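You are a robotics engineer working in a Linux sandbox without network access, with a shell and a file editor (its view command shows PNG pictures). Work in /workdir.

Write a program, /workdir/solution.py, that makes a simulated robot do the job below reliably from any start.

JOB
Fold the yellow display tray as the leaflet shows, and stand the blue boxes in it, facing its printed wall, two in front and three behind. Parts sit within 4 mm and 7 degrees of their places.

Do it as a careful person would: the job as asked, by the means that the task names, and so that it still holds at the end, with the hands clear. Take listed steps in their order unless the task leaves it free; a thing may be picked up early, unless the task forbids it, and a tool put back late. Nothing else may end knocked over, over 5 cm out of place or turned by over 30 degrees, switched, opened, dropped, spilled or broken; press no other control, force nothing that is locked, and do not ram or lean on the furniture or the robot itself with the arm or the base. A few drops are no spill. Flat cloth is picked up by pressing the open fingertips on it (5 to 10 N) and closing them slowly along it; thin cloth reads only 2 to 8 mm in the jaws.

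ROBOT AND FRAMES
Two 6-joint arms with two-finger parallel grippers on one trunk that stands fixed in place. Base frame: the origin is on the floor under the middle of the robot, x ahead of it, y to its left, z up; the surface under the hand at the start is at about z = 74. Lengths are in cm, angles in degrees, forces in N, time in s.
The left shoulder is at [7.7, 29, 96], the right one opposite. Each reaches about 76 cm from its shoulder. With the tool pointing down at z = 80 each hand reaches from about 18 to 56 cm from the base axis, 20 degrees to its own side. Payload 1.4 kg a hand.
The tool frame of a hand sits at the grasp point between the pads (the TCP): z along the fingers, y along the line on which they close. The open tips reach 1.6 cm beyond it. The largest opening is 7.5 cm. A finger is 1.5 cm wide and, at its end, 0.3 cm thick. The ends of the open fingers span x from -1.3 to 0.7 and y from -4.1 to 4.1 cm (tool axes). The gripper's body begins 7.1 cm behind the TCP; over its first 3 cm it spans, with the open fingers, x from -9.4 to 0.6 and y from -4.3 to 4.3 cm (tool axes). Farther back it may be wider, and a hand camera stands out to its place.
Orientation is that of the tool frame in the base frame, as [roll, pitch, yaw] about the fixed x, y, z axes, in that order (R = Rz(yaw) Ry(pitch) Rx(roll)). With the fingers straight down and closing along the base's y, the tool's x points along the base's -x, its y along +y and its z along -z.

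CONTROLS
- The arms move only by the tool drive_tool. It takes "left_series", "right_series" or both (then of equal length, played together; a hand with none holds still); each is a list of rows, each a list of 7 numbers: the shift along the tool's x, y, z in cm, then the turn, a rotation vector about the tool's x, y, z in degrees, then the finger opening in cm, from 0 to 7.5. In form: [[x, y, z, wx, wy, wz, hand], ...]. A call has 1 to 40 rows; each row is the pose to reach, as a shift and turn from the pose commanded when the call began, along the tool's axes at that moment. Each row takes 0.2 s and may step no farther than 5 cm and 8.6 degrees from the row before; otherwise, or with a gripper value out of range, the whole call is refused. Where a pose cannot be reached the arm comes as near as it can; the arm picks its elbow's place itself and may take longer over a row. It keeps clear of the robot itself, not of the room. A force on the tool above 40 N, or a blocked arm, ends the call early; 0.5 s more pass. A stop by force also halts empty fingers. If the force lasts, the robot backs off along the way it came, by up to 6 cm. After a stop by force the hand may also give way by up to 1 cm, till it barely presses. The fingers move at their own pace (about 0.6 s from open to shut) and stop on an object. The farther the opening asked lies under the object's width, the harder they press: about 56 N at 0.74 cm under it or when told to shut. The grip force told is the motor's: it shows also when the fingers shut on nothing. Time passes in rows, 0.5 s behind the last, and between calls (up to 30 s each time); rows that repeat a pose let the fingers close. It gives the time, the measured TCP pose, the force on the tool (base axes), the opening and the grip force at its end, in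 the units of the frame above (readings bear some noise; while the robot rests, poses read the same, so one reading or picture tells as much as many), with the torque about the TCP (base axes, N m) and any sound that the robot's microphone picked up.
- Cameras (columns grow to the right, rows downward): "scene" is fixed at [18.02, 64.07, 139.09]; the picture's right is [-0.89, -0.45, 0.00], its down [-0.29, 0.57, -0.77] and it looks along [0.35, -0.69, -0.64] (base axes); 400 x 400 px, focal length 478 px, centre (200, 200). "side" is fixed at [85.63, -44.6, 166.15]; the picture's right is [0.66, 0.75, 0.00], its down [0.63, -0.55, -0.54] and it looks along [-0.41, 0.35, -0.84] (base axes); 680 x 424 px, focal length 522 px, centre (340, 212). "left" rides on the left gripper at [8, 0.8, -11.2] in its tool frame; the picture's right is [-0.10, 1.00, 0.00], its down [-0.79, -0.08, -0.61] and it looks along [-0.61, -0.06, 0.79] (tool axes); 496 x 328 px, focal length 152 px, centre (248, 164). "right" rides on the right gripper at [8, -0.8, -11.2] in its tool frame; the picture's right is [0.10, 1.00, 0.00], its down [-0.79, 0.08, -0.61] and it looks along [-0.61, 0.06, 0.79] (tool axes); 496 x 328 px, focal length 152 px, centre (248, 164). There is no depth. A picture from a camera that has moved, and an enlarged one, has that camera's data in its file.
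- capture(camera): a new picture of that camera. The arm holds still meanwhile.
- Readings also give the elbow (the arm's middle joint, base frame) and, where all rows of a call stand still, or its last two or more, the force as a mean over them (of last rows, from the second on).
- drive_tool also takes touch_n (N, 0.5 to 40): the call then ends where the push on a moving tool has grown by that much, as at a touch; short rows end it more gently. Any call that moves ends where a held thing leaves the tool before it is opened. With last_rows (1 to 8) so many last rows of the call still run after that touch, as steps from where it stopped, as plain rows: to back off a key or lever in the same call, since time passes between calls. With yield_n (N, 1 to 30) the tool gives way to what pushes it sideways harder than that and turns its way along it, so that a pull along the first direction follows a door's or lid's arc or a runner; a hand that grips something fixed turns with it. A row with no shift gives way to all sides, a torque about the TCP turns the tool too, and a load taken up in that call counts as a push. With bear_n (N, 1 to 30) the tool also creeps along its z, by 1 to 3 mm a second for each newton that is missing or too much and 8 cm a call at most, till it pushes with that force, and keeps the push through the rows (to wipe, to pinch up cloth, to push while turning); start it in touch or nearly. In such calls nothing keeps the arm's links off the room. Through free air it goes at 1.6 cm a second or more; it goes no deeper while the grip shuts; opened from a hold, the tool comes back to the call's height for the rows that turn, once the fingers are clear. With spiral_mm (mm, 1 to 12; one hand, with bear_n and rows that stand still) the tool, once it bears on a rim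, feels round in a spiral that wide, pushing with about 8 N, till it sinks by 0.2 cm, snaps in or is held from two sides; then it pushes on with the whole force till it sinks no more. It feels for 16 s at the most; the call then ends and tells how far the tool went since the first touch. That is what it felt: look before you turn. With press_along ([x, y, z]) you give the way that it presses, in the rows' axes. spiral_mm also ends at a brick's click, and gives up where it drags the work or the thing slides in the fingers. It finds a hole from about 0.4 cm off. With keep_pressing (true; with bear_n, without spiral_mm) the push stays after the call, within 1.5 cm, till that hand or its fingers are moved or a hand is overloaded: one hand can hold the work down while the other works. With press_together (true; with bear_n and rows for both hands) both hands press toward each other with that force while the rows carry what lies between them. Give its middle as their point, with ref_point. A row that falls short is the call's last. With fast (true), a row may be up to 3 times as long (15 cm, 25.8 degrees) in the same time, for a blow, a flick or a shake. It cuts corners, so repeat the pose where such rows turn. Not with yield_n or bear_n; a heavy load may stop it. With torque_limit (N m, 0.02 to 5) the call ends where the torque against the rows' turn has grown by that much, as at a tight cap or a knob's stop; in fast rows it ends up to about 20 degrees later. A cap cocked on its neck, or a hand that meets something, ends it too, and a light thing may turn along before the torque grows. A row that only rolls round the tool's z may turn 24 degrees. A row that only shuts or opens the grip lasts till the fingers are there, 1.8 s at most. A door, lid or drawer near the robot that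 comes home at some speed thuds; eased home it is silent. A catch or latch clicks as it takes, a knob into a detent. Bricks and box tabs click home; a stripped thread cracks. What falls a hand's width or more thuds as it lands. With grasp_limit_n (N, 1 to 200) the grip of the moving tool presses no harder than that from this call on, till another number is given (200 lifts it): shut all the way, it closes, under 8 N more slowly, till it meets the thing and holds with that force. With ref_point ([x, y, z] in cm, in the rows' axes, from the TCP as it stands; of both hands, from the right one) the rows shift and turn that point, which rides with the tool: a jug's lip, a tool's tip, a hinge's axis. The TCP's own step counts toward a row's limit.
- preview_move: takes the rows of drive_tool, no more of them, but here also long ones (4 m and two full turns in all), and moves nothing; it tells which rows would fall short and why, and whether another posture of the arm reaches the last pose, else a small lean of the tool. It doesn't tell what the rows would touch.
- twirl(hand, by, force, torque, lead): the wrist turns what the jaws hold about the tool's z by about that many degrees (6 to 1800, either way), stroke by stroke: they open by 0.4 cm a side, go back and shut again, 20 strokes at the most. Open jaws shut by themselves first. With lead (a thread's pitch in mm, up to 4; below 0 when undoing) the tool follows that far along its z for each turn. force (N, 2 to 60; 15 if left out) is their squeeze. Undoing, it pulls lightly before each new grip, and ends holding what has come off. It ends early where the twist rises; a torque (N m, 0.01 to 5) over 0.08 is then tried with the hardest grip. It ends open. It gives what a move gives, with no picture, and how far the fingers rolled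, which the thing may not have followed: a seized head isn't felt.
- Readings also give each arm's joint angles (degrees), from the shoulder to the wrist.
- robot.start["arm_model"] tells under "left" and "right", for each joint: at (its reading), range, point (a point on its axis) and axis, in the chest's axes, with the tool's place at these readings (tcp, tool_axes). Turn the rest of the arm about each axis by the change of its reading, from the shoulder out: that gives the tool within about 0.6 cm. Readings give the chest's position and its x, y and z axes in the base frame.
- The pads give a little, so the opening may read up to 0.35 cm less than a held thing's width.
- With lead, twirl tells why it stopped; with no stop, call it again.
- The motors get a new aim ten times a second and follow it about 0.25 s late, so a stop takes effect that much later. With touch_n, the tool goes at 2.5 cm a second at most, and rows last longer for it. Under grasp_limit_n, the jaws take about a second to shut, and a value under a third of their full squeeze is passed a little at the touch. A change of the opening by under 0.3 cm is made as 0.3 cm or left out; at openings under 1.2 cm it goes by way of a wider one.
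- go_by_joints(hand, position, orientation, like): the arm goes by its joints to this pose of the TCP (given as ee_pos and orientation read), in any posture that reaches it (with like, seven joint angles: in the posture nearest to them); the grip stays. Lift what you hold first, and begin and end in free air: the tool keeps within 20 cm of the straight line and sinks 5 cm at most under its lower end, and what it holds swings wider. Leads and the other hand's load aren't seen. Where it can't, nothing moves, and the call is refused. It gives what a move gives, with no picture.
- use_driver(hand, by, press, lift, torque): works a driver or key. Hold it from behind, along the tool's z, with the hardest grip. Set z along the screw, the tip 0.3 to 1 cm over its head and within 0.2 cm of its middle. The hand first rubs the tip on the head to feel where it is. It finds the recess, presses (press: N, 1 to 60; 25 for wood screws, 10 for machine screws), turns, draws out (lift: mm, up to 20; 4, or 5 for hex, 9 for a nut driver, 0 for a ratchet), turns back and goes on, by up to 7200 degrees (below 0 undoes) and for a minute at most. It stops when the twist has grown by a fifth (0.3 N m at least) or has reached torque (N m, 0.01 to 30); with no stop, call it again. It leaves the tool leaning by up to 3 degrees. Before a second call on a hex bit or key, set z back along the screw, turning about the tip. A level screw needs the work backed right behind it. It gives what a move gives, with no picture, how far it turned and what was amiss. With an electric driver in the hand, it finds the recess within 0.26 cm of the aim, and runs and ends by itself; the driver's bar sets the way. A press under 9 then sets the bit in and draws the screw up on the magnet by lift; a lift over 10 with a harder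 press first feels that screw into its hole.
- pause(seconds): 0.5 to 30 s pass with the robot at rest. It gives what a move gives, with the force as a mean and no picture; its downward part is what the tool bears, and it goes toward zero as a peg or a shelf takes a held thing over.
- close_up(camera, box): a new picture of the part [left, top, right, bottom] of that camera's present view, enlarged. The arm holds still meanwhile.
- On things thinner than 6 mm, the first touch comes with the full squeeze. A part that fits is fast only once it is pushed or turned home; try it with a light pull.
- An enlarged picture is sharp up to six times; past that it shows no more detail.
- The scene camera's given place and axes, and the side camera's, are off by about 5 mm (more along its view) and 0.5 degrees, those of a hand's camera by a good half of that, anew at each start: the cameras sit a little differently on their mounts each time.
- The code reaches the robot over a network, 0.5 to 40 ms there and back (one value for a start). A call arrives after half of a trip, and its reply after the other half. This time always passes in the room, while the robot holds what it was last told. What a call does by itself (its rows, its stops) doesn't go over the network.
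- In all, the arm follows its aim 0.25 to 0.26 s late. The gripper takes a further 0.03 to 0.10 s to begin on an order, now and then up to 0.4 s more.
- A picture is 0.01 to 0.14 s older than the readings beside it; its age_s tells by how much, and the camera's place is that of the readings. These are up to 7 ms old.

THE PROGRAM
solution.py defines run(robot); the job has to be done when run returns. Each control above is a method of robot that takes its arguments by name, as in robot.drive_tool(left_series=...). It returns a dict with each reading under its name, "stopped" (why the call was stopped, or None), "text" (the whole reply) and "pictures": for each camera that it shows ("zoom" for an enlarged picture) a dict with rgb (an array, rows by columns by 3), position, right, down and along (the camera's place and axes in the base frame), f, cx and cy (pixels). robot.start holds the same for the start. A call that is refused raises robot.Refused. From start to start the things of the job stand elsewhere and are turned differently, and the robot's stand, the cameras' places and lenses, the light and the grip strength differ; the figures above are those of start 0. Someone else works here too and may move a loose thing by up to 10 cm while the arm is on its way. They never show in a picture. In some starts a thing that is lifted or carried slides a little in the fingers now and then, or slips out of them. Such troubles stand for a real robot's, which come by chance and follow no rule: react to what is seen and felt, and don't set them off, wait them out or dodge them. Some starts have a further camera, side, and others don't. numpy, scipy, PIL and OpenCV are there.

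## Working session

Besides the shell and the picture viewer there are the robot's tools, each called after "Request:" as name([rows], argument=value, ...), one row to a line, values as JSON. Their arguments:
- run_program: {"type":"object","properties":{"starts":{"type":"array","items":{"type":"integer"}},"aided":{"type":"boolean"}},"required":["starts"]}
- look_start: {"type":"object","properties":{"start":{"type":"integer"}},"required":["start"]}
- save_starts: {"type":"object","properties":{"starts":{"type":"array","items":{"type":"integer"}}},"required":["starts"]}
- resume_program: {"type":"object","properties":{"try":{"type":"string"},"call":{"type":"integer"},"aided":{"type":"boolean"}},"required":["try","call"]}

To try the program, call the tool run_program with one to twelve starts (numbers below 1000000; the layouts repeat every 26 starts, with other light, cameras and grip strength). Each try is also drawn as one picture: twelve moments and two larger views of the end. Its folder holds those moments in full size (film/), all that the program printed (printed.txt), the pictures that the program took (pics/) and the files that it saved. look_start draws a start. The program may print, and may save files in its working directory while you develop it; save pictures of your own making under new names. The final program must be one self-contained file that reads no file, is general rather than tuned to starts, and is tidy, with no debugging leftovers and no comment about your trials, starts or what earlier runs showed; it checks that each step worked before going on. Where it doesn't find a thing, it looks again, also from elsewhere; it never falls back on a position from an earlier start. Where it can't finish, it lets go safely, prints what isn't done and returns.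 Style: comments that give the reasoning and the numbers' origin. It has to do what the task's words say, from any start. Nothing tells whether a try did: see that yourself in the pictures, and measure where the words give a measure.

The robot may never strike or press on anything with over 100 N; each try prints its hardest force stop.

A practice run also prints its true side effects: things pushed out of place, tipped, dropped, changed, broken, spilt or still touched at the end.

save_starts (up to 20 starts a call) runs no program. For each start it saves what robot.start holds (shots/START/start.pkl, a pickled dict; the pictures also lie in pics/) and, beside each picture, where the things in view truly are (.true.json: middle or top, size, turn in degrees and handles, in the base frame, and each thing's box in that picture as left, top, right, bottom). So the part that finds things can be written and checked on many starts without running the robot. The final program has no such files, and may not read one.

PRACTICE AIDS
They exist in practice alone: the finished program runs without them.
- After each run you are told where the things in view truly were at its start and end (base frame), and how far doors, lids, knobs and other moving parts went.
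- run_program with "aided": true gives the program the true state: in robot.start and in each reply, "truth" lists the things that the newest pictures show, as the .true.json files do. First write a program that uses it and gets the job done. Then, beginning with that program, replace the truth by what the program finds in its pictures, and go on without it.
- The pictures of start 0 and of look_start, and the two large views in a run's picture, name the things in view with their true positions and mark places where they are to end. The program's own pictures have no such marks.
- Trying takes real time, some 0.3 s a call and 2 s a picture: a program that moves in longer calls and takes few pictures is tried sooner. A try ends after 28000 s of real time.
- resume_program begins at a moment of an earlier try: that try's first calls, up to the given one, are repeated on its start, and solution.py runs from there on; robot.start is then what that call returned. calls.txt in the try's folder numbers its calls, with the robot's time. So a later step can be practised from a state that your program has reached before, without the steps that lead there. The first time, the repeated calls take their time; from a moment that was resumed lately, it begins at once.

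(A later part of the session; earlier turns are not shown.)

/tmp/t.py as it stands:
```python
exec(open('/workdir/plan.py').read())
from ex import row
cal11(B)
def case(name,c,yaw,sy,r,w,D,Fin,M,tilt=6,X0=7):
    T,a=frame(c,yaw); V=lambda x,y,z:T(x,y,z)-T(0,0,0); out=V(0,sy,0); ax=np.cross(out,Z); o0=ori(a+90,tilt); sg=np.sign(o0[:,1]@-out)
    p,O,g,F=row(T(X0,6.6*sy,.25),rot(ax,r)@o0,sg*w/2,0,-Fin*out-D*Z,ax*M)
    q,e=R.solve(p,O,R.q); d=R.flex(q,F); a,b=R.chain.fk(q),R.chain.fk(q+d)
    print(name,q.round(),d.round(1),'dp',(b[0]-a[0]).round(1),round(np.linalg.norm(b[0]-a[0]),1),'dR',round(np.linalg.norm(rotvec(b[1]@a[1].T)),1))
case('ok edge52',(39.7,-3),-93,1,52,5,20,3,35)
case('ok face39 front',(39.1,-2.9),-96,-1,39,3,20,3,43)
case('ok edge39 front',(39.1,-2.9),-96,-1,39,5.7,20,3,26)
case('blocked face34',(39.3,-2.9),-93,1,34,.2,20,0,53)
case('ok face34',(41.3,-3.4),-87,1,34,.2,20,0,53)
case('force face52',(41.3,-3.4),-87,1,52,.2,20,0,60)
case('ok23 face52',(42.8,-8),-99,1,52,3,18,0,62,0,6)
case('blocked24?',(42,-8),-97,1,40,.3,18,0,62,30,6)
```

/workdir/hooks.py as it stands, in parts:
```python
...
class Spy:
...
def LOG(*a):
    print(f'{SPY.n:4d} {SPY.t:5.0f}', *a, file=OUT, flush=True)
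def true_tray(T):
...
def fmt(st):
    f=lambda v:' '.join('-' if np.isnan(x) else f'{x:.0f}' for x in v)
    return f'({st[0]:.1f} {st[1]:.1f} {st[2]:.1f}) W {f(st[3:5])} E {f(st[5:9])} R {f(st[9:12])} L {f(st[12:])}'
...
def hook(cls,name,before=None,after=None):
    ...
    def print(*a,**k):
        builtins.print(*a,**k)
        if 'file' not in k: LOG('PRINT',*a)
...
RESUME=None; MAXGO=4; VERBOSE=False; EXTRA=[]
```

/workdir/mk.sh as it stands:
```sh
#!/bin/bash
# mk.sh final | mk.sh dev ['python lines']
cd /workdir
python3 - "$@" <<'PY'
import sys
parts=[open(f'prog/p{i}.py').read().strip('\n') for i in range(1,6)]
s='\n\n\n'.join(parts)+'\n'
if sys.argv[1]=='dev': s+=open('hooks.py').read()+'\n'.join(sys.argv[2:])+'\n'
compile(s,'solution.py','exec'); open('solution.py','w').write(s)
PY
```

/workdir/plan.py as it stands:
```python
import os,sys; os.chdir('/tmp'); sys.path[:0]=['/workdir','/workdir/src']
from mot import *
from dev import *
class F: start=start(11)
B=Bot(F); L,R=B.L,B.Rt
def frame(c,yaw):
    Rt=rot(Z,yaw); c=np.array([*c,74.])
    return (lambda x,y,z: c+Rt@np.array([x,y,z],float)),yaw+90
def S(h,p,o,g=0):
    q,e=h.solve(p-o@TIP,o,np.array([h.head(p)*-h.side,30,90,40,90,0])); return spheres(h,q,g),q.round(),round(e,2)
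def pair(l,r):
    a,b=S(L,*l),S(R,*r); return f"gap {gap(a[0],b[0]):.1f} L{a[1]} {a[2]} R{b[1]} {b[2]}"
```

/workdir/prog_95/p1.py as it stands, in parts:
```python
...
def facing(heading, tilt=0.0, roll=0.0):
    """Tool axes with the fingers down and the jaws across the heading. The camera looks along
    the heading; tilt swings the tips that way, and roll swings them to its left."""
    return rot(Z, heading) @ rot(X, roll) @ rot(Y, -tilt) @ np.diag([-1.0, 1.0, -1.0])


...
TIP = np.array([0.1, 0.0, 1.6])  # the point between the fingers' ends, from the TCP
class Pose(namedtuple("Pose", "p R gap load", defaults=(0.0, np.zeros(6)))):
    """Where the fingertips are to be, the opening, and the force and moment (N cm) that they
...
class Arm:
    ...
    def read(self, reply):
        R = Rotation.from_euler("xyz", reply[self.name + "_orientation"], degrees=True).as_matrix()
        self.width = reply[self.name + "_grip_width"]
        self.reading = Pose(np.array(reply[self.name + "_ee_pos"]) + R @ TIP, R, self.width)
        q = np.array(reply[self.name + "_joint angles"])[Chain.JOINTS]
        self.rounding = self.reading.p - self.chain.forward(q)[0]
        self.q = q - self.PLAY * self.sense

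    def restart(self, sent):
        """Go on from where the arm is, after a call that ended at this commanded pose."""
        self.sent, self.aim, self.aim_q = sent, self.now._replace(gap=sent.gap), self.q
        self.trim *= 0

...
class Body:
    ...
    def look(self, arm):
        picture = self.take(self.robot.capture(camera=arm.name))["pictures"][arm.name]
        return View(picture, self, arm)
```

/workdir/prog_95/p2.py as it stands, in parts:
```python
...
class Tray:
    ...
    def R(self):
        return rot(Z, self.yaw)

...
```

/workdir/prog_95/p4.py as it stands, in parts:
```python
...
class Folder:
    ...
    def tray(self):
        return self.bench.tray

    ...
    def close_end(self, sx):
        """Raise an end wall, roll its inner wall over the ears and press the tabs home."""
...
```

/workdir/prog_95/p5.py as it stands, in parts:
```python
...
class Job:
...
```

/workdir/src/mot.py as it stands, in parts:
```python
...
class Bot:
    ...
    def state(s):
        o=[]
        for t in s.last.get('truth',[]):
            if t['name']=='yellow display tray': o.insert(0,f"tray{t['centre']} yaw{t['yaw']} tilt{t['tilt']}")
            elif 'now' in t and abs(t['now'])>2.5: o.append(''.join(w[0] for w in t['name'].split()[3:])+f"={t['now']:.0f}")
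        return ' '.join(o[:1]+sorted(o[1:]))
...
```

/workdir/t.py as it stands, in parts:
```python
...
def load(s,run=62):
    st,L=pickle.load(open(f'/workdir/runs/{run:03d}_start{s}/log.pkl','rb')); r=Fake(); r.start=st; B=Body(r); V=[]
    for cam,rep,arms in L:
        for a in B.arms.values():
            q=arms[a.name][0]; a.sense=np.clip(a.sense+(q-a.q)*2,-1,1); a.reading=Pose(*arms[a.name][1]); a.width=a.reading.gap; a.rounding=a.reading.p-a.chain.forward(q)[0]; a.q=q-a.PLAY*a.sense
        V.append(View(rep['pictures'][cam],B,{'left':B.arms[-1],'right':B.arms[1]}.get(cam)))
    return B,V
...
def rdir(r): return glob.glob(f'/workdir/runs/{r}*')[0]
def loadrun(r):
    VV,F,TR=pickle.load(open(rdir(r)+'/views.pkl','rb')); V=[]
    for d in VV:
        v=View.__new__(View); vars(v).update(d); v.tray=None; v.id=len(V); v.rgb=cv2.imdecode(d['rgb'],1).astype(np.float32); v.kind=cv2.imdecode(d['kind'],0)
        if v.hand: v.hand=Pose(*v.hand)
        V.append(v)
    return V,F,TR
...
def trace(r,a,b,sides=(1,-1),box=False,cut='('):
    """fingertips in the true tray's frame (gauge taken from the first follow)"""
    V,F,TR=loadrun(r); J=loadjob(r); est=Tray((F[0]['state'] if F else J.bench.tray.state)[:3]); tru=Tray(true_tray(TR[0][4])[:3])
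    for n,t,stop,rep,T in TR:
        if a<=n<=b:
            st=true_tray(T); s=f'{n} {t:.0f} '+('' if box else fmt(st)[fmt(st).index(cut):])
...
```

View /workdir/pics/m.png

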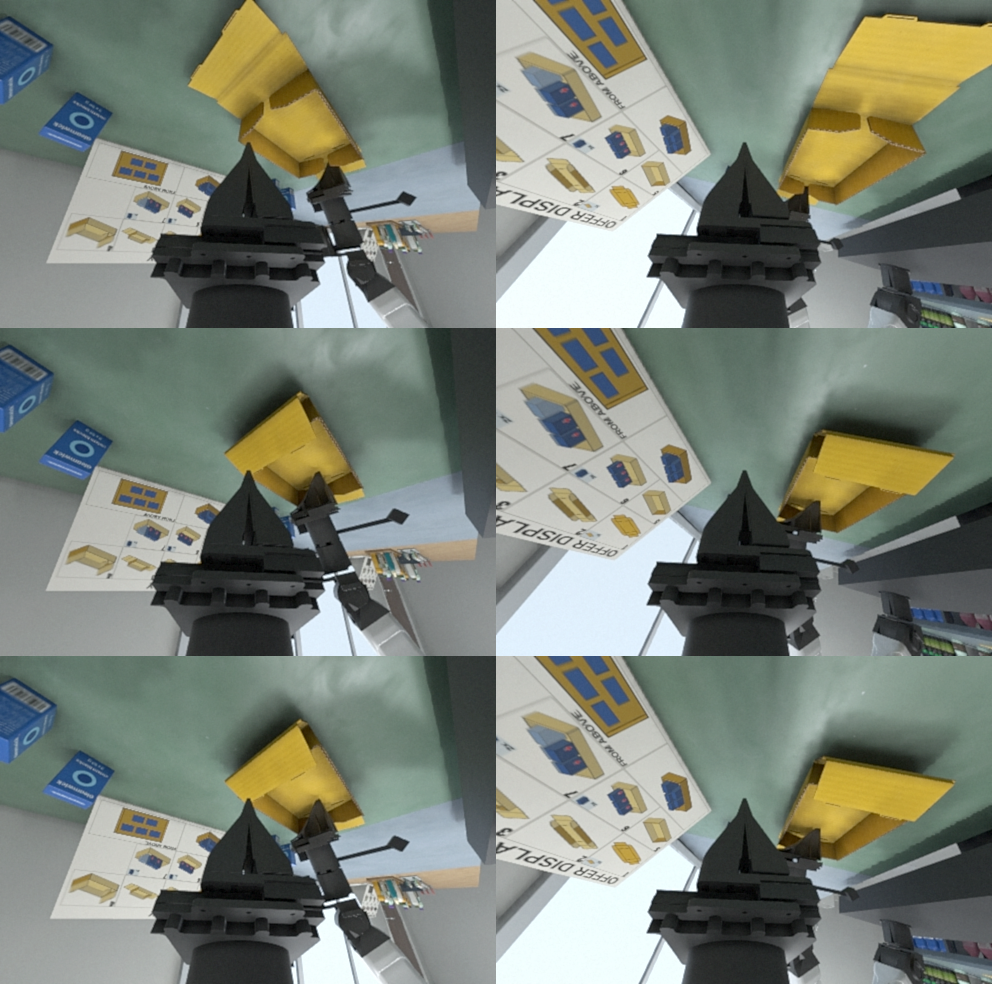

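```bash
cd /workdir && export OMP_NUM_THREADS=1 OPENBLAS_NUM_THREADS=1 && cat > bare.py <<'E'
def bare(J):
    """resume a try that has no states.pkl: calibration from RESUME's try, the rest from the readings and the truth"""
    def made(r,job,*a):
        b=job.bench; T0=pickle.load(open(glob.glob(f'/workdir/runs/{RESUME[0]}*')[0]+'/views.pkl','rb'))[2]
        tt=[true_tray(x[4]) for x in T0 if x[0]<=RESUME[1]][-1]; gauge=b.tray.state[:3]-tt[:3]
        now=true_tray(SPY.truth); now[:3]+=gauge; b.tray.state=np.where(np.isnan(now),b.tray.state,now); b.body.heard=''
        rep=SPY.drive_tool(left_series=[[0,0,-k,0,0,0,0] for k in range(1,15)])
        for a in b.arms.values():
            a.read(rep); R=facing(90*a.sx+4*0-4,5); p=np.array([38.,-14*a.sx,88])
            rep=SPY.go_by_joints(hand=a.name,position=(p-R@TIP).tolist(),orientation=Rotation.from_matrix(R).as_euler('xyz',degrees=True).tolist()) if 0 else SPY.go_by_joints(hand=a.name,position=(p-facing(0)@TIP).tolist(),orientation=[180,0,180])
            a.sense*=0; a.read(rep); a.restart(Pose(p,facing(0),0.)); a.rests=5
        job.folder.look(1); LOG('bare',fmt(b.tray.state),fmt(true_tray(SPY.truth)))
    hook(Job,'__init__',after=made)
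EXTRA.append(bare)
E
grep -n "close_end" runs/096_start115/out.txt; grep -A14 "close_end" runs/096_start115/out.txt | head -20 | cut -c1-200
```

```text
39: 302   605 close_end 1
43: 342   677 close_end -1
 302   605 close_end 1
 321   647    heard click, click
 327   658    v65 see  (36.2 -1.7 -96.0) W 86 87 E 84 84 84 84 R 97 74 105 L 0 0 21 | d [0.7 0.4 0. ]
 327   658 press_home 1
 342   677 close_end -1
 360   714    heard click, click
 366   724    v69 see  (36.1 -1.5 -95.4) W 86 87 E 89 89 84 84 R 89 89 89 L 91 75 105 | d [0.6 0.5 0.6]
 366   724 press_home -1
 386   752 carry [58.8 13.2 4.1 y-18 r4.7]
 400   781    v74 held left w3.6 t30 [-0.38 -0.    0.2 ] err [ 0.17  0.15 -0.11] true tilt 0
 407   792    settle l 0.08 5 -> [-0.08 -0.06 -0.01]
 411   800    v75 measure True [6.42 2.92] 0.3 r6.4 true [6.42 2.85] 0.2
 411   800 carry [38.4 -8.2 4.3 y-95 r6.4]
 414   809    v76 measure True [6.4  2.91] 0.0 r7.4 true [6.43 2.84] 0.1
 427   828    settle r 0.08 5 -> [-0.01  0.07 -0.13]
 431   835    v78 measure True [6.65 3.25] -0.1 r8.4 true [6.61 3.22] 0.5
 431   835 carry [60.4 23.7 4.1 y-7 r5.8]
 450   872    settle l 0.08 5 -> [-0.18 -0.06 -0.16]
 454   879    v81 measure True [6.66 3.28] -0.6 r9.4 true [6.61 3.22] 0.5
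```

```bash
cd /workdir && cat stop.py stop2.py; cat > stop3.py <<'E'
def stop3(J):
    n=[0]
    def f(*a):
        n[0]+=1
        if n[0]>MAXEND: raise RuntimeError('dev: enough')
    hook(Folder,'close_end',f)
EXTRA.append(stop3)
E
./mk.sh dev "$(cat bare.py)" "$(cat stop3.py)" 'MAXEND=1' 'RESUME=("096_start115",302)' 'VERBOSE=True'
```

```text
def _stop(*a): raise RuntimeError('dev: stop')
EXTRA.append(lambda J:hook(Job,'fill_next',_stop))
def _stop(J):
    def f(*a): raise RuntimeError('dev stop')
    hook(Folder,'roll_in',after=f)
EXTRA.append(_stop)
```

Request:
resume_program(try="095_start115", call=330, aided=true)

```text
start 115: the program ran to its end; ended at 887 s after 123 calls; force stops 2, the hardest at 40 N; side effects: none; picture: runs/097_start115/film.png
truly, at the start (base frame, cm): yellow display tray middle [47.2, -6.9, 74.1], turned -91.0 degrees; cistern block box middle [40.4, 20.1, 78.1], turned -107.0 degrees; cistern block box middle [49.7, 25.2, 78.1], turned -81.0 degrees; cistern block box middle [28.3, -24.8, 78.1], turned -69.0 degrees; cistern block box middle [41.0, -40.0, 78.1], turned -106.0 degrees; cistern block box middle [57.0, -37.3, 78.1], turned -111.0 degrees; yellow display tray right front ear middle [37.5, -20.8, 74.1], turned to 0.0 degrees (shut 90.0, open 0.0); yellow display tray right outer wall middle [46.9, -20.9, 74.1], turned to 0.0 degrees (shut 90.0, open 0.0); yellow display tray front wall middle [37.7, -6.7, 74.1], turned to 0.0 degrees (shut 90.0, open 0.0); yellow display tray right wall top middle [46.8, -23.9, 74.1], turned to 0.0 degrees (shut 90.0, open 0.0); yellow display tray right inner wall middle [46.7, -26.8, 74.1], turned to 0.0 degrees (shut 90.0, open 0.0); yellow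 display tray right back ear middle [56.3, -21.2, 74.1], turned to 0.0 degrees (shut 90.0, open 0.0); yellow display tray back wall middle [56.8, -7.1, 74.1], turned to 0.0 degrees (shut 90.0, open 0.0); yellow display tray left front ear middle [38.1, 7.4, 74.1], turned to 0.0 degrees (shut 90.0, open 0.0); yellow display tray left outer wall middle [47.6, 7.1, 74.1], turned to 0.0 degrees (shut 90.0, open 0.0); yellow display tray left wall top middle [47.6, 10.1, 74.1], turned to 0.0 degrees (shut 90.0, open 0.0)
truly, at the end (base frame, cm): yellow display tray middle [34.7, -1.2, 74.2], turned -101.0 degrees; cistern block box middle [60.1, 22.9, 78.1], turned -8.0 degrees; cistern block box middle [58.3, 12.2, 78.1], turned -18.0 degrees; cistern block box middle [49.0, -43.1, 78.1], turned 164.0 degrees; cistern block box middle [39.9, -44.5, 78.1], turned 157.0 degrees; cistern block box middle [57.0, -37.3, 78.1], turned -111.0 degrees; yellow display tray left front ear middle [32.8, 10.6, 77.0], turned to 84.5 degrees (shut 90.0, open 0.0); yellow display tray left back ear middle [40.9, 9.2, 76.9], turned to 82.1 degrees (shut 90.0, open 0.0); yellow display tray left outer wall middle [37.3, 12.5, 74.1], turned to -0.0 degrees (shut 90.0, open 0.0); yellow display tray left wall top middle [37.9, 15.5, 74.2], turned to 0.2 degrees (shut 90.0, open 0.0); yellow display tray left inner wall middle [38.4, 18.2, 75.1], turned to 21.5 degrees (shut 90.0, open 0.0); yellow display tray front wall middle [27.7, 0.1, 76.8], turned to 84.1 degrees (shut 90.0, open 0.0); yellow display tray right back ear middle [36.6, -13.1, 76.9], turned to 82.9 degrees (shut 90.0, open 0.0); yellow display tray back wall middle [41.7, -2.5, 76.8], turned to 84.9 degrees (shut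 90.0, open 0.0); yellow display tray right inner wall middle [32.2, -14.5, 79.8], turned to 69.5 degrees (shut 90.0, open 0.0); yellow display tray right wall top middle [31.8, -16.4, 77.9], turned to 33.0 degrees (shut 90.0, open 0.0)
truly, parts that move: yellow display tray right front ear turns from 90 (shut) to 0 (open) degrees: 0 at the start, -40.5 to 162.6 on the way, 84 at the end; yellow display tray right outer wall turns from 90 (shut) to 0 (open) degrees: 0 at the start, -0.2 to 92.7 on the way, 39.9 at the end; yellow display tray front wall turns from 90 (shut) to 0 (open) degrees: 0 at the start, 0 to 150.6 on the way, 84.1 at the end; yellow display tray right wall top turns from 90 (shut) to 0 (open) degrees: 0 at the start, 0 to 60.8 on the way, 33 at the end; yellow display tray right inner wall turns from 90 (shut) to 0 (open) degrees: 0 at the start, 0 to 122.9 on the way, 69.5 at the end; yellow display tray right back ear turns from 90 (shut) to 0 (open) degrees: 0 at the start, -31.6 to 156.6 on the way, 82.9 at the end; yellow display tray back wall turns from 90 (shut) to 0 (open) degrees: 0 at the start, 0 to 148.3 on the way, 84.9 at the end; yellow display tray left front ear turns from 90 (shut) to 0 (open) degrees: 0 at the start, -40.5 to 162.4 on the way, 84.5 at the end
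raising a long wall: stopped in row 3 (right hand): the arm was blocked (hand on something outside); the commanded pose is now the measured one; looking again
```

```bash
cd /workdir && export OMP_NUM_THREADS=1 OPENBLAS_NUM_THREADS=1 && cut -c1-200 runs/097*/out.txt; python3 - <<'E'
from t import *
V,F,TR=loadrun('097')
n=[int(l.split()[0]) for l in open(rdir('097')+'/out.txt') if 'close_end' in l]
trace('097',n[0],n[0]+26,sides=(1,),cut='R')
print()
trace('096_start115',306,324,sides=(1,),cut='R')
E
```

```text
 309   676    v1 see  (34.9 -1.6 -95.4) W 84 84 E 84 83 85 83 R 69 34 90 L 1 0 22 | d [ 0.5 -0.7  0.6]
 309   676        true (34.4 -0.9 -96.0) W - 84 E - 83 85 82 R 51 34 70 L 0 0 22
 309   676 bare (34.9 -1.6 -95.4) W 84 84 E 84 83 85 83 R 69 34 90 L 1 0 22 (34.4 -0.9 -96.0) W - 84 E - 83 85 82 R 51 34 70 L 0 0 22
 309   676 raise_wall 1
 320   693    STOP stopped in row 4 (left hand): the force on the tool passed its limit at 40 N (the readings are from after the stop); the commanded pose is now the measured one
 323   697    STOP stopped in row 3 (right hand): the arm was blocked (hand on something outside); the commanded pose is now the measured one
 323   697 PRINT raising a long wall: stopped in row 3 (right hand): the arm was blocked (hand on something outside); the commanded pose is now the measured one; looking again
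 323   697 LET GO
 343   730    v7 see  (32.3 -0.6 -106.6) W 84 84 E 84 83 85 83 R 50 2 99 L 1 0 22 | d [0.7 0.5 0.4]
 343   730        true (31.6 -1.1 -107.0) W 84 85 E - - 84 82 R 50 34 70 L 0 0 22
 343   730 boxes [58.8 13.2 4.1 y-18 r4.7] [58.2 -36.7 4.1 y-109 r3.4] [60.4 23.7 4.1 y-7 r5.8] [40.9 -44.0 4.1 y159 r3.3] [50.1 -42.5 4.1 y164 r2.4]
 347   736    v9 see  (32.2 -0.6 -106.7) W 84 84 E 84 83 85 83 R 50 2 99 L 1 0 22 | d [0.6 0.5 0.3]
 347   736        true (31.6 -1.1 -107.0) W - 85 E - 83 84 82 R 50 34 70 L 0 0 22
 351   740    v11 see  (32.2 -0.7 -106.7) W 84 84 E 84 83 85 83 R 50 68 99 L 1 0 22 | d [0.6 0.4 0.3]
 351   740        true (31.6 -1.1 -107.0) W 84 85 E - 83 84 82 R - 34 70 L 0 0 22
 351   740 slide_home
 360   761    v13 see  (34.6 -1.7 -102.3) W 84 84 E 84 83 85 83 R 50 5 99 L 1 0 22 | d [0.6 0.  0.7]
 360   761        true (34.0 -1.7 -103.0) W 84 85 E - 83 84 82 R - 34 70 L -0 0 22
 360   761 slide_home
 369   780    v15 see  (34.9 -1.9 -100.9) W 84 84 E 84 83 85 83 R 50 5 99 L 1 0 22 | d [ 0.6 -0.3  1.1]
 369   780        true (34.3 -1.6 -102.0) W 84 85 E - 83 84 82 R - 34 70 L -0 0 22
 369   780 slide_home
 378   799    v17 see  (35.2 -2.0 -99.6) W 84 84 E 84 83 85 83 R 50 5 99 L 1 0 22 | d [ 0.6 -0.5  0.4]
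 378   799        true (34.6 -1.5 -100.0) W 84 85 E - 83 84 82 R - 34 70 L -0 0 22
 378   799 slide_home
 387   818    v19 see  (35.5 -1.9 -98.6) W 84 84 E 84 83 85 83 R 50 5 99 L 1 0 22 | d [ 0.5 -0.5  0.4]
 387   818        true (35.0 -1.4 -99.0) W 84 85 E - 83 84 82 R - 34 70 L -0 0 22
 387   818 raise_wall 1
 405   845    v21 see  (34.1 -2.0 -104.7) W 84 86 E 84 65 85 83 R 50 5 99 L 1 0 22 | d [ 0.4 -0.5  0.3]
 405   845        true (33.7 -1.5 -105.0) W 84 85 E - 83 84 82 R - 34 70 L 0 0 22
 405   845 slide_home
 416   867    v23 see  (35.0 -1.8 -101.4) W 84 86 E 84 65 85 83 R 50 5 99 L 1 0 22 | d [ 0.5 -0.6  0.6]
 416   867        true (34.5 -1.2 -102.0) W 84 85 E - 83 84 82 R - 33 69 L -0 0 22
 416   867 slide_home
 425   887    v25 see  (35.2 -1.7 -100.2) W 84 86 E 84 65 85 83 R 50 5 99 L 1 0 22 | d [ 0.5 -0.5  0.8]
 425   887        true (34.7 -1.2 -101.0) W 84 85 E - 83 84 82 R - 33 70 L -0 0 22
 425   887   File "solution.py", line 2116, in g     r=f(*a,**k)   File "solution.py", line 1624, in make_room     self.slide_home()   File "solution.py", line 2115, in g     if before: before(*a,**k)
 425   887 END cpu 11Traceback (most recent call last):
  File "<stdin>", line 4, in <module>
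IndexError: list index out of range
```

```bash
cd /workdir && sed -i 's/job.folder.look(1); LOG/job.folder.look(1,Tray.ENDS[1],(50,35,70)); LOG/' bare.py && cat > only.py <<'E'
def only_end(self):
    for i in range(MAXEND):
        if not self.bench.tray.locked[9]: self.folder.close_end(1)
Job.run=only_end
E
./mk.sh dev "$(cat bare.py)" "$(cat only.py)" 'MAXEND=1' 'RESUME=("096_start115",302)' 'VERBOSE=True'
```

```text
(no output)
```

Request:
resume_program(try="095_start115", call=330, aided=true)

```text
start 115: the program ran to its end; ended at 725 s after 30 calls; force stops 0; side effects: offer tray is still touched; picture: runs/098_start115/film.png
truly, at the start (base frame, cm): yellow display tray middle [47.2, -6.9, 74.1], turned -91.0 degrees; cistern block box middle [40.4, 20.1, 78.1], turned -107.0 degrees; cistern block box middle [49.7, 25.2, 78.1], turned -81.0 degrees; cistern block box middle [28.3, -24.8, 78.1], turned -69.0 degrees; cistern block box middle [41.0, -40.0, 78.1], turned -106.0 degrees; cistern block box middle [57.0, -37.3, 78.1], turned -111.0 degrees; yellow display tray right front ear middle [37.5, -20.8, 74.1], turned to 0.0 degrees (shut 90.0, open 0.0); yellow display tray right outer wall middle [46.9, -20.9, 74.1], turned to 0.0 degrees (shut 90.0, open 0.0); yellow display tray front wall middle [37.7, -6.7, 74.1], turned to 0.0 degrees (shut 90.0, open 0.0); yellow display tray right wall top middle [46.8, -23.9, 74.1], turned to 0.0 degrees (shut 90.0, open 0.0); yellow display tray right inner wall middle [46.7, -26.8, 74.1], turned to 0.0 degrees (shut 90.0, open 0.0); yellow display tray right back ear middle [56.3, -21.2, 74.1], turned to 0.0 degrees (shut 90.0, open 0.0); yellow display tray back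 wall middle [56.8, -7.1, 74.1], turned to 0.0 degrees (shut 90.0, open 0.0); yellow display tray left front ear middle [38.1, 7.4, 74.1], turned to 0.0 degrees (shut 90.0, open 0.0); yellow display tray left outer wall middle [47.6, 7.1, 74.1], turned to 0.0 degrees (shut 90.0, open 0.0); yellow display tray left wall top middle [47.6, 10.1, 74.1], turned to 0.0 degrees (shut 90.0, open 0.0)
truly, at the end (base frame, cm): yellow display tray middle [34.3, -1.1, 74.1], turned -96.0 degrees; cistern block box middle [60.1, 22.9, 78.1], turned -8.0 degrees; cistern block box middle [58.3, 12.2, 78.1], turned -18.0 degrees; cistern block box middle [49.0, -43.1, 78.1], turned 164.0 degrees; cistern block box middle [39.9, -44.5, 78.1], turned 157.0 degrees; cistern block box middle [57.0, -37.3, 78.1], turned -111.0 degrees; yellow display tray left front ear middle [31.4, 10.6, 77.0], turned to 84.6 degrees (shut 90.0, open 0.0); yellow display tray left back ear middle [39.7, 9.8, 77.0], turned to 82.2 degrees (shut 90.0, open 0.0); yellow display tray left outer wall middle [35.8, 12.9, 74.2], turned to 0.7 degrees (shut 90.0, open 0.0); yellow display tray front wall middle [27.1, -0.3, 76.8], turned to 83.6 degrees (shut 90.0, open 0.0); yellow display tray back wall middle [41.5, -1.9, 76.8], turned to 83.5 degrees (shut 90.0, open 0.0); yellow display tray left wall top middle [36.2, 15.8, 74.2], turned to 0.2 degrees (shut 90.0, open 0.0); yellow display tray left inner wall middle [36.5, 18.5, 75.2], turned to 21.5 degrees (shut 90.0, open 0.0); yellow display tray right back ear middle [37.2, -12.8, 77.0], turned to 82.9 degrees (shut 90.0, open 0.0); yellow display tray right inner wall middle [32.9, -13.2, 79.9], turned to 72.2 degrees (shut 90.0, open 0.0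); yellow display tray right wall top middle [32.7, -15.6, 78.6], turned to 34.7 degrees (shut 90.0, open 0.0)
truly, parts that move: yellow display tray right front ear turns from 90 (shut) to 0 (open) degrees: 0 at the start, 0 to 90 on the way, 84.3 at the end; yellow display tray right outer wall turns from 90 (shut) to 0 (open) degrees: 0 at the start, 0 to 90.5 on the way, 51.3 at the end; yellow display tray front wall turns from 90 (shut) to 0 (open) degrees: 0 at the start, 0 to 84.2 on the way, 83.6 at the end; yellow display tray right wall top turns from 90 (shut) to 0 (open) degrees: 0 at the start, 0 to 61.2 on the way, 34.7 at the end; yellow display tray right inner wall turns from 90 (shut) to 0 (open) degrees: 0 at the start, 0 to 122.6 on the way, 72.2 at the end; yellow display tray right back ear turns from 90 (shut) to 0 (open) degrees: 0 at the start, 0 to 90 on the way, 82.9 at the end; yellow display tray back wall turns from 90 (shut) to 0 (open) degrees: 0 at the start, 0 to 83.5 on the way, 83.5 at the end; yellow display tray left front ear turns from 90 (shut) to 0 (open) degrees: 0 at the start, 0 to 84.7 on the way, 84.6 at the end
Done: the tray is locked and the five boxes stand in their places.
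```

```bash
cd /workdir && export OMP_NUM_THREADS=1 OPENBLAS_NUM_THREADS=1 && cut -c1-200 runs/098*/out.txt; python3 - <<'E'
from t import *
V,F,TR=loadrun('098')
n=[int(l.split()[0]) for l in open(rdir('098')+'/out.txt') if 'close_end' in l]
trace('098',n[0]+3,n[0]+26,sides=(1,),cut='R')
print()
trace('096_start115',308,324,sides=(1,),cut='R')
E
```

```text
 309   676    v1 see  (35.0 -0.9 -95.4) W 84 84 E 84 83 85 83 R 54 77 23 L 1 0 22 | d [ 0.6 -0.   0.6]
 309   676        true (34.4 -0.9 -96.0) W - 84 E - 83 85 82 R 51 34 70 L 0 0 22
 309   676 bare (35.0 -0.9 -95.4) W 84 84 E 84 83 85 83 R 54 77 23 L 1 0 22 (34.4 -0.9 -96.0) W - 84 E - 83 85 82 R 51 34 70 L 0 0 22
 309   676 close_end 1
 332   725    v3 see  (35.0 -1.0 -96.2) W 84 84 E 84 83 85 83 R 54 76 27 L 1 0 22 | d [ 0.7  0.1 -0.2]
 332   725        true (34.3 -1.1 -96.0) W 84 84 E - 83 85 82 R - 35 72 L 1 0 22
 332   725 PRINT Done: the tray is locked and the five boxes stand in their places.
 332   725 END cpu 3
312 684 R - - 70 L 0 0 22 | [15.4 14.2 14.3] w0.00 F[-3 -1 -1] 
313 688 R 51 34 70 L 0 0 - | [15.1 -1.2 11.4] w7.35 F[4 1 1] 
314 689 R 51 34 70 L 0 - - | [15.1 -1.3  5.8] w7.35 F[1 0 2] 
315 694 R 88 46 104 L 0 - - | [ 8.8 -1.   2.1] w3.32 F[0 0 1] 
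316 697 R 90 58 121 L 1 - - | [ 9.8 -1.2  1.9] w0.84 F[-3  0  0] 
317 699 R 89 49 114 L 1 - - | [ 9.6 -0.8  3.9] w1.43 F[-1  2 -5] 
318 700 R 89 49 113 L 1 - - | [ 9.6 -0.8  4.1] w1.43 F[ 0  2 -1] 
319 701 R 90 55 123 L 1 - - | [ 9.6 -0.9  4. ] w0.84 F[-3 -2  0] 
320 703 R 90 60 120 L 1 - - | [ 9.8 -1.   4. ] w0.90 F[-2 -2 10] 
321 705 R 90 61 119 L 1 - - | [ 9.8 -0.9  4. ] w1.01 F[-1 -2 15] 
322 706 R 90 61 118 L 1 - - | [ 9.8 -1.   3.9] w1.17 F[ 2 -1 17] 
323 708 R 90 61 118 L 1 - - | [ 9.8 -0.9  3.8] w1.32 F[-1 -3 17] 
324 709 R 90 61 118 L 1 - - | [ 9.8 -1.   3.8] w1.50 F[ 0 -3 19] 
325 712 R 90 59 120 L 1 - - | [10.1 -0.9  4. ] w1.36 F[5 4 0] 
326 714 R 90 60 120 L 1 - - | [ 9.8 -1.   3.8] w1.50 F[-2 -4 17] 
327 717 R 90 60 120 L 1 - - | [10.  -0.9  3.9] w1.50 F[-1 -1  2] 
328 720 R - 35 72 L 1 0 - | [10.1 -1.2 12. ] w3.50 F[ 0  0 -3] 
329 723 R 51 35 72 L 1 0 22 | [15.9 -2.6 14.2] w0.00 F[3 3 0] 
331 725 R - 35 72 L 1 0 22 | [14.2 13.  14. ] w0.00 F[-2  0  0] 

308 621 R 0 1 20 L 0 0 21 | [24.2  0.1 11.4] w0.00 F[ 2 -1  0] 
309 622 R 0 1 20 L 0 0 21 | [24.1 -0.   2.3] w0.00 F[0 0 2] 
310 630 R 46 4 23 L 0 - - | [17.9 -0.   3.9] w4.55 F[ 0 -2  2] 
311 631 R 67 4 23 L 0 - - | [15.8 -0.1  5.1] w4.55 F[ 3 -4 -4] 
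312 632 R 77 4 23 L 0 - - | [14.5  0.1  5.6] w4.55 F[ 0 -2 -2] 
313 633 R 86 4 23 L 0 - - | [13.5  0.3  5.8] w4.55 F[-3 -3 -1] 
314 634 R 92 34 42 L 0 - - | [11.4  0.2  5.2] w4.55 F[-3 -6  6] 
315 637 R 88 92 49 L 0 - - | [9.9 0.3 2.3] w3.83 F[-3 -1  3] 
316 640 R 90 72 108 L 0 - - | [11.   0.   2.1] w0.86 F[-3 -1 -2] 
317 641 R 90 70 109 L 0 - - | [11.4  0.3  4.1] w1.56 F[-1  0 -2] 
318 642 R 90 70 109 L 0 - - | [11.4  0.4  4.2] w1.56 F[-1  1 -2] 
319 644 R 90 69 111 L 0 - - | [11.1  0.2  4.2] w0.86 F[-3 -3  2] 
320 646 R 90 74 106 L 0 - - | [11.2  0.3  4.2] w0.95 F[-1 -2 11] 
321 647 R 90 82 98 L 0 - - | [11.2  0.2  4.1] w1.08 F[-1 -3 15] 
322 650 R 90 82 98 L 0 - - | [11.3  0.3  4.2] w1.08 F[-3 -1  1] 
323 653 R 90 82 98 L 0 0 - | [11.3  0.3 12. ] w3.48 F[-1  0 -1] 
324 655 R 90 82 98 L 0 0 21 | [17.  -1.3 14.2] w0.00 F[2 1 1] 
```

```bash
cd /workdir && export OMP_NUM_THREADS=1 OPENBLAS_NUM_THREADS=1 && grep -n "class Tray" prog/p2.py && sed -n '/^def strip/,/def search/p' prog/p2.py | head -120; python3 - <<'E'
from t import *
for r,a,b in (('098',314,328),('096_start115',314,324)):
    V,F,TR=loadrun(r)
    for n,t,stop,rep,T in TR:
        if a<=n<=b: print(n,true_tray(T)[3:12])
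T=TR[-1][4]
for x in T: print(x['name'],x.get('size'),x['centre'])
E
```

```text
242:class Tray:
def strip(x0, y0, x1, y1):
    return plate([(x0, -y0), (x0, y0), (x1, y1), (x1, -y1)])


def bend(points, axis, crease, angle):
    """Fold points up about a crease that lies across the given axis."""
    out, up = points[:, axis] - crease, points[:, 2] - CARD / 2
    points = points.copy()
    points[:, axis] = crease + out * cos(angle) - up * sin(angle)
    points[:, 2] = CARD / 2 + out * sin(angle) + up * cos(angle)
    return points


class Tray:
    """Where the tray lies and how far each crease is folded: x, y, yaw and twelve angles."""

    WALLS = {-1: 3, 1: 4}                                       # places in that state, by sy,
    EARS = {(1, -1): 5, (1, 1): 6, (-1, -1): 7, (-1, 1): 8}     # by (sx, sy)
    ENDS = {1: [9, 10, 11], -1: [12, 13, 14]}                   # and by sx

    BASE = strip(-END_X[0], WALL_Y, END_X[0], WALL_Y)
    LONG_WALL = plate([(x, y) for x in (-EAR_X, EAR_X) for y in (WALL_Y, WALL_Y + WALL)])
    EAR = plate([(EAR_X, 7.25), (17.1, 7.25), (17.55, 7.75), (17.55, 10.45), (15, 11.8),
                 (EAR_X, 12.05)])
    END = [strip(END_X[0], 7.1, END_X[1], 7.1), strip(END_X[1], 6.7, END_X[2], 6.7),
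           strip(END_X[2], 6.65, END_TIP, 6.25)]

    WORTH = np.array([0, -1, -1, 1, 0], np.float32)  # of covering a pixel, by its kind

    def __init__(self, state):
        self.state = np.r_[state, np.zeros(15 - len(state))]
        self.locked = np.zeros(15, bool)

    @property
    def yaw(self):
        return self.state[2]

    @property
    def R(self):
        return rot(Z, self.yaw)

    @property
    def closed(self):
        return self.locked[3:].all()

    def point(self, local):
        return np.asarray(local, float) @ self.R.T + [*self.state[:2], TABLE_Z]

    def local(self, point):
        return (point - [*self.state[:2], TABLE_Z]) @ self.R

    def covers(self, points):
        """Whether points lie over its floor."""
        return (np.abs(self.local(points)[..., :2]) < [END_X[0], WALL_Y]).all(-1)

    def pose(self, sx, local):
        """A pose given for the right hand in the tray's frame, for the hand on side sx."""
        turn = self.R * [sx, 1, 1]
        return Pose(self.point(local.p * [sx, 1, 1]), turn @ local.R * [1, sx, 1], local.gap,
                    np.r_[turn @ local.load[:3], sx * turn @ local.load[3:]])

    def end_parts(self, sx):
        """The outer wall, its top and the inner wall, in the tray's frame as if at its right."""
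        parts = list(self.END)
        for i in (2, 1, 0):
            parts[i:] = [bend(p, 0, END_X[i], self.state[self.ENDS[sx][i]]) for p in parts[i:]]
        return parts

    def parts(self):
        parts = [self.BASE]
        for sy in SIDES:
            panels = [self.LONG_WALL] + [
                bend(self.EAR, 0, EAR_X, self.state[self.EARS[sx, sy]]) * [sx, 1, 1] for sx in SIDES]
            parts += [bend(p, 1, WALL_Y, self.state[self.WALLS[sy]]) * [1, sy, 1] for p in panels]
        parts += [p * [sx, 1, 1] for sx in SIDES for p in self.end_parts(sx)]
        R, middle = self.R, [*self.state[:2], TABLE_Z]
        return [p @ R.T + middle for p in parts]

    def search(self, views, turns):
314 [84.2 83.5 84.2 82.7 84.6 82.2 50.8 34.  70.3]
315 [ 83.4  82.5  89.3  89.3  84.6  82.2  88.2  46.  103.8]
316 [ 83.5  83.2  90.   90.   84.6  82.2  90.5  58.  121.4]
317 [ 83.5  83.2  89.5  89.5  84.6  82.2  89.4  48.9 114.2]
318 [ 83.5  83.2  89.5  89.5  84.6  82.2  89.3  48.9 113.4]
319 [ 83.5  83.3  90.   90.   84.6  82.2  90.5  54.8 122.6]
320 [ 83.6  83.4  90.   90.   84.6  82.2  90.5  59.9 119.6]
321 [ 83.6  83.4  90.   90.   84.6  82.2  90.5  60.7 118.9]
322 [ 83.6  83.5  90.   90.   84.6  82.2  90.5  61.  118.5]
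323 [ 83.7  83.5  90.   90.   84.6  82.2  90.5  61.2 118.3]
324 [ 83.7  83.5  90.   90.   84.6  82.2  90.5  61.2 118.3]
325 [ 83.6  83.5  90.   90.   84.6  82.2  90.5  59.3 120.2]
326 [ 83.6  83.5  90.   90.   84.6  82.2  90.5  60.  119.5]
327 [ 83.6  83.5  90.   90.   84.6  82.2  90.5  59.6 119.9]
328 [83.6 83.5 84.3 82.9 84.6 82.2  nan 34.7 72.2]
314 [ 84.1  83.2 112.4 107.7  84.6  82.9  92.1  34.   41.7]
315 [85.  85.  89.3 89.6 84.6 82.9 88.1 92.4 48.7]
316 [ 86.   85.9  89.8  89.8  84.6  82.9  90.3  71.6 108.5]
317 [ 85.9  85.9  89.6  89.6  84.5  82.9  89.8  69.5 109. ]
318 [ 85.9  85.9  89.6  89.6  84.5  82.9  89.8  69.5 109. ]
319 [ 85.9  85.9  89.7  89.7  84.5  82.9  90.1  68.9 111.1]
320 [ 85.9  85.9  90.   90.   84.5  82.9  90.5  74.5 105.7]
321 [86.  86.  90.  90.  84.5 82.9 90.5 82.4 98. ]
322 [86.1 86.1 90.  90.  84.5 82.9 90.5 82.4 98. ]
323 [87.6 87.6  nan 89.6 84.5 82.9 89.5 81.5 97.6]
324 [87.7 87.7  nan  nan 84.5 82.9 89.5 81.5 97.6]
yellow display tray [22.6, 13.8, 0.3] [35.4, -2.0, 74.1]
cistern block box [5.4, 3.6, 8.2] [38.4, -2.4, 78.4]
cistern block box [5.4, 3.6, 8.2] [37.8, -8.9, 78.4]
cistern block box [5.4, 3.6, 8.2] [32.7, 1.6, 78.4]
cistern block box [5.4, 3.6, 8.2] [31.8, -4.8, 78.4]
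cistern block box [5.4, 3.6, 8.2] [39.3, 4.4, 78.4]
yellow display tray right wall top None [34.1, -12.9, 79.5]
yellow display tray right outer wall None [34.1, -13.2, 76.8]
yellow display tray right front ear None [30.3, -12.5, 76.7]
yellow display tray right inner wall None [34.2, -12.5, 76.9]
yellow display tray right back ear None [37.9, -13.3, 76.7]
yellow display tray left wall top None [36.6, 9.0, 79.5]
yellow display tray left front ear None [32.8, 9.4, 76.7]
yellow display tray left outer wall None [36.6, 9.3, 76.8]
yellow display tray left inner wall None [36.6, 8.6, 76.9]
yellow display tray left back ear None [40.4, 8.5, 76.7]
```

```bash
cd /workdir
cat > solution.py <<'E'
import pickle
def run(robot):
    r=robot.pause(seconds=0.5)
    pickle.dump((robot.start,r),open('dump.pkl','wb'))
E
```

```text
(no output)
```

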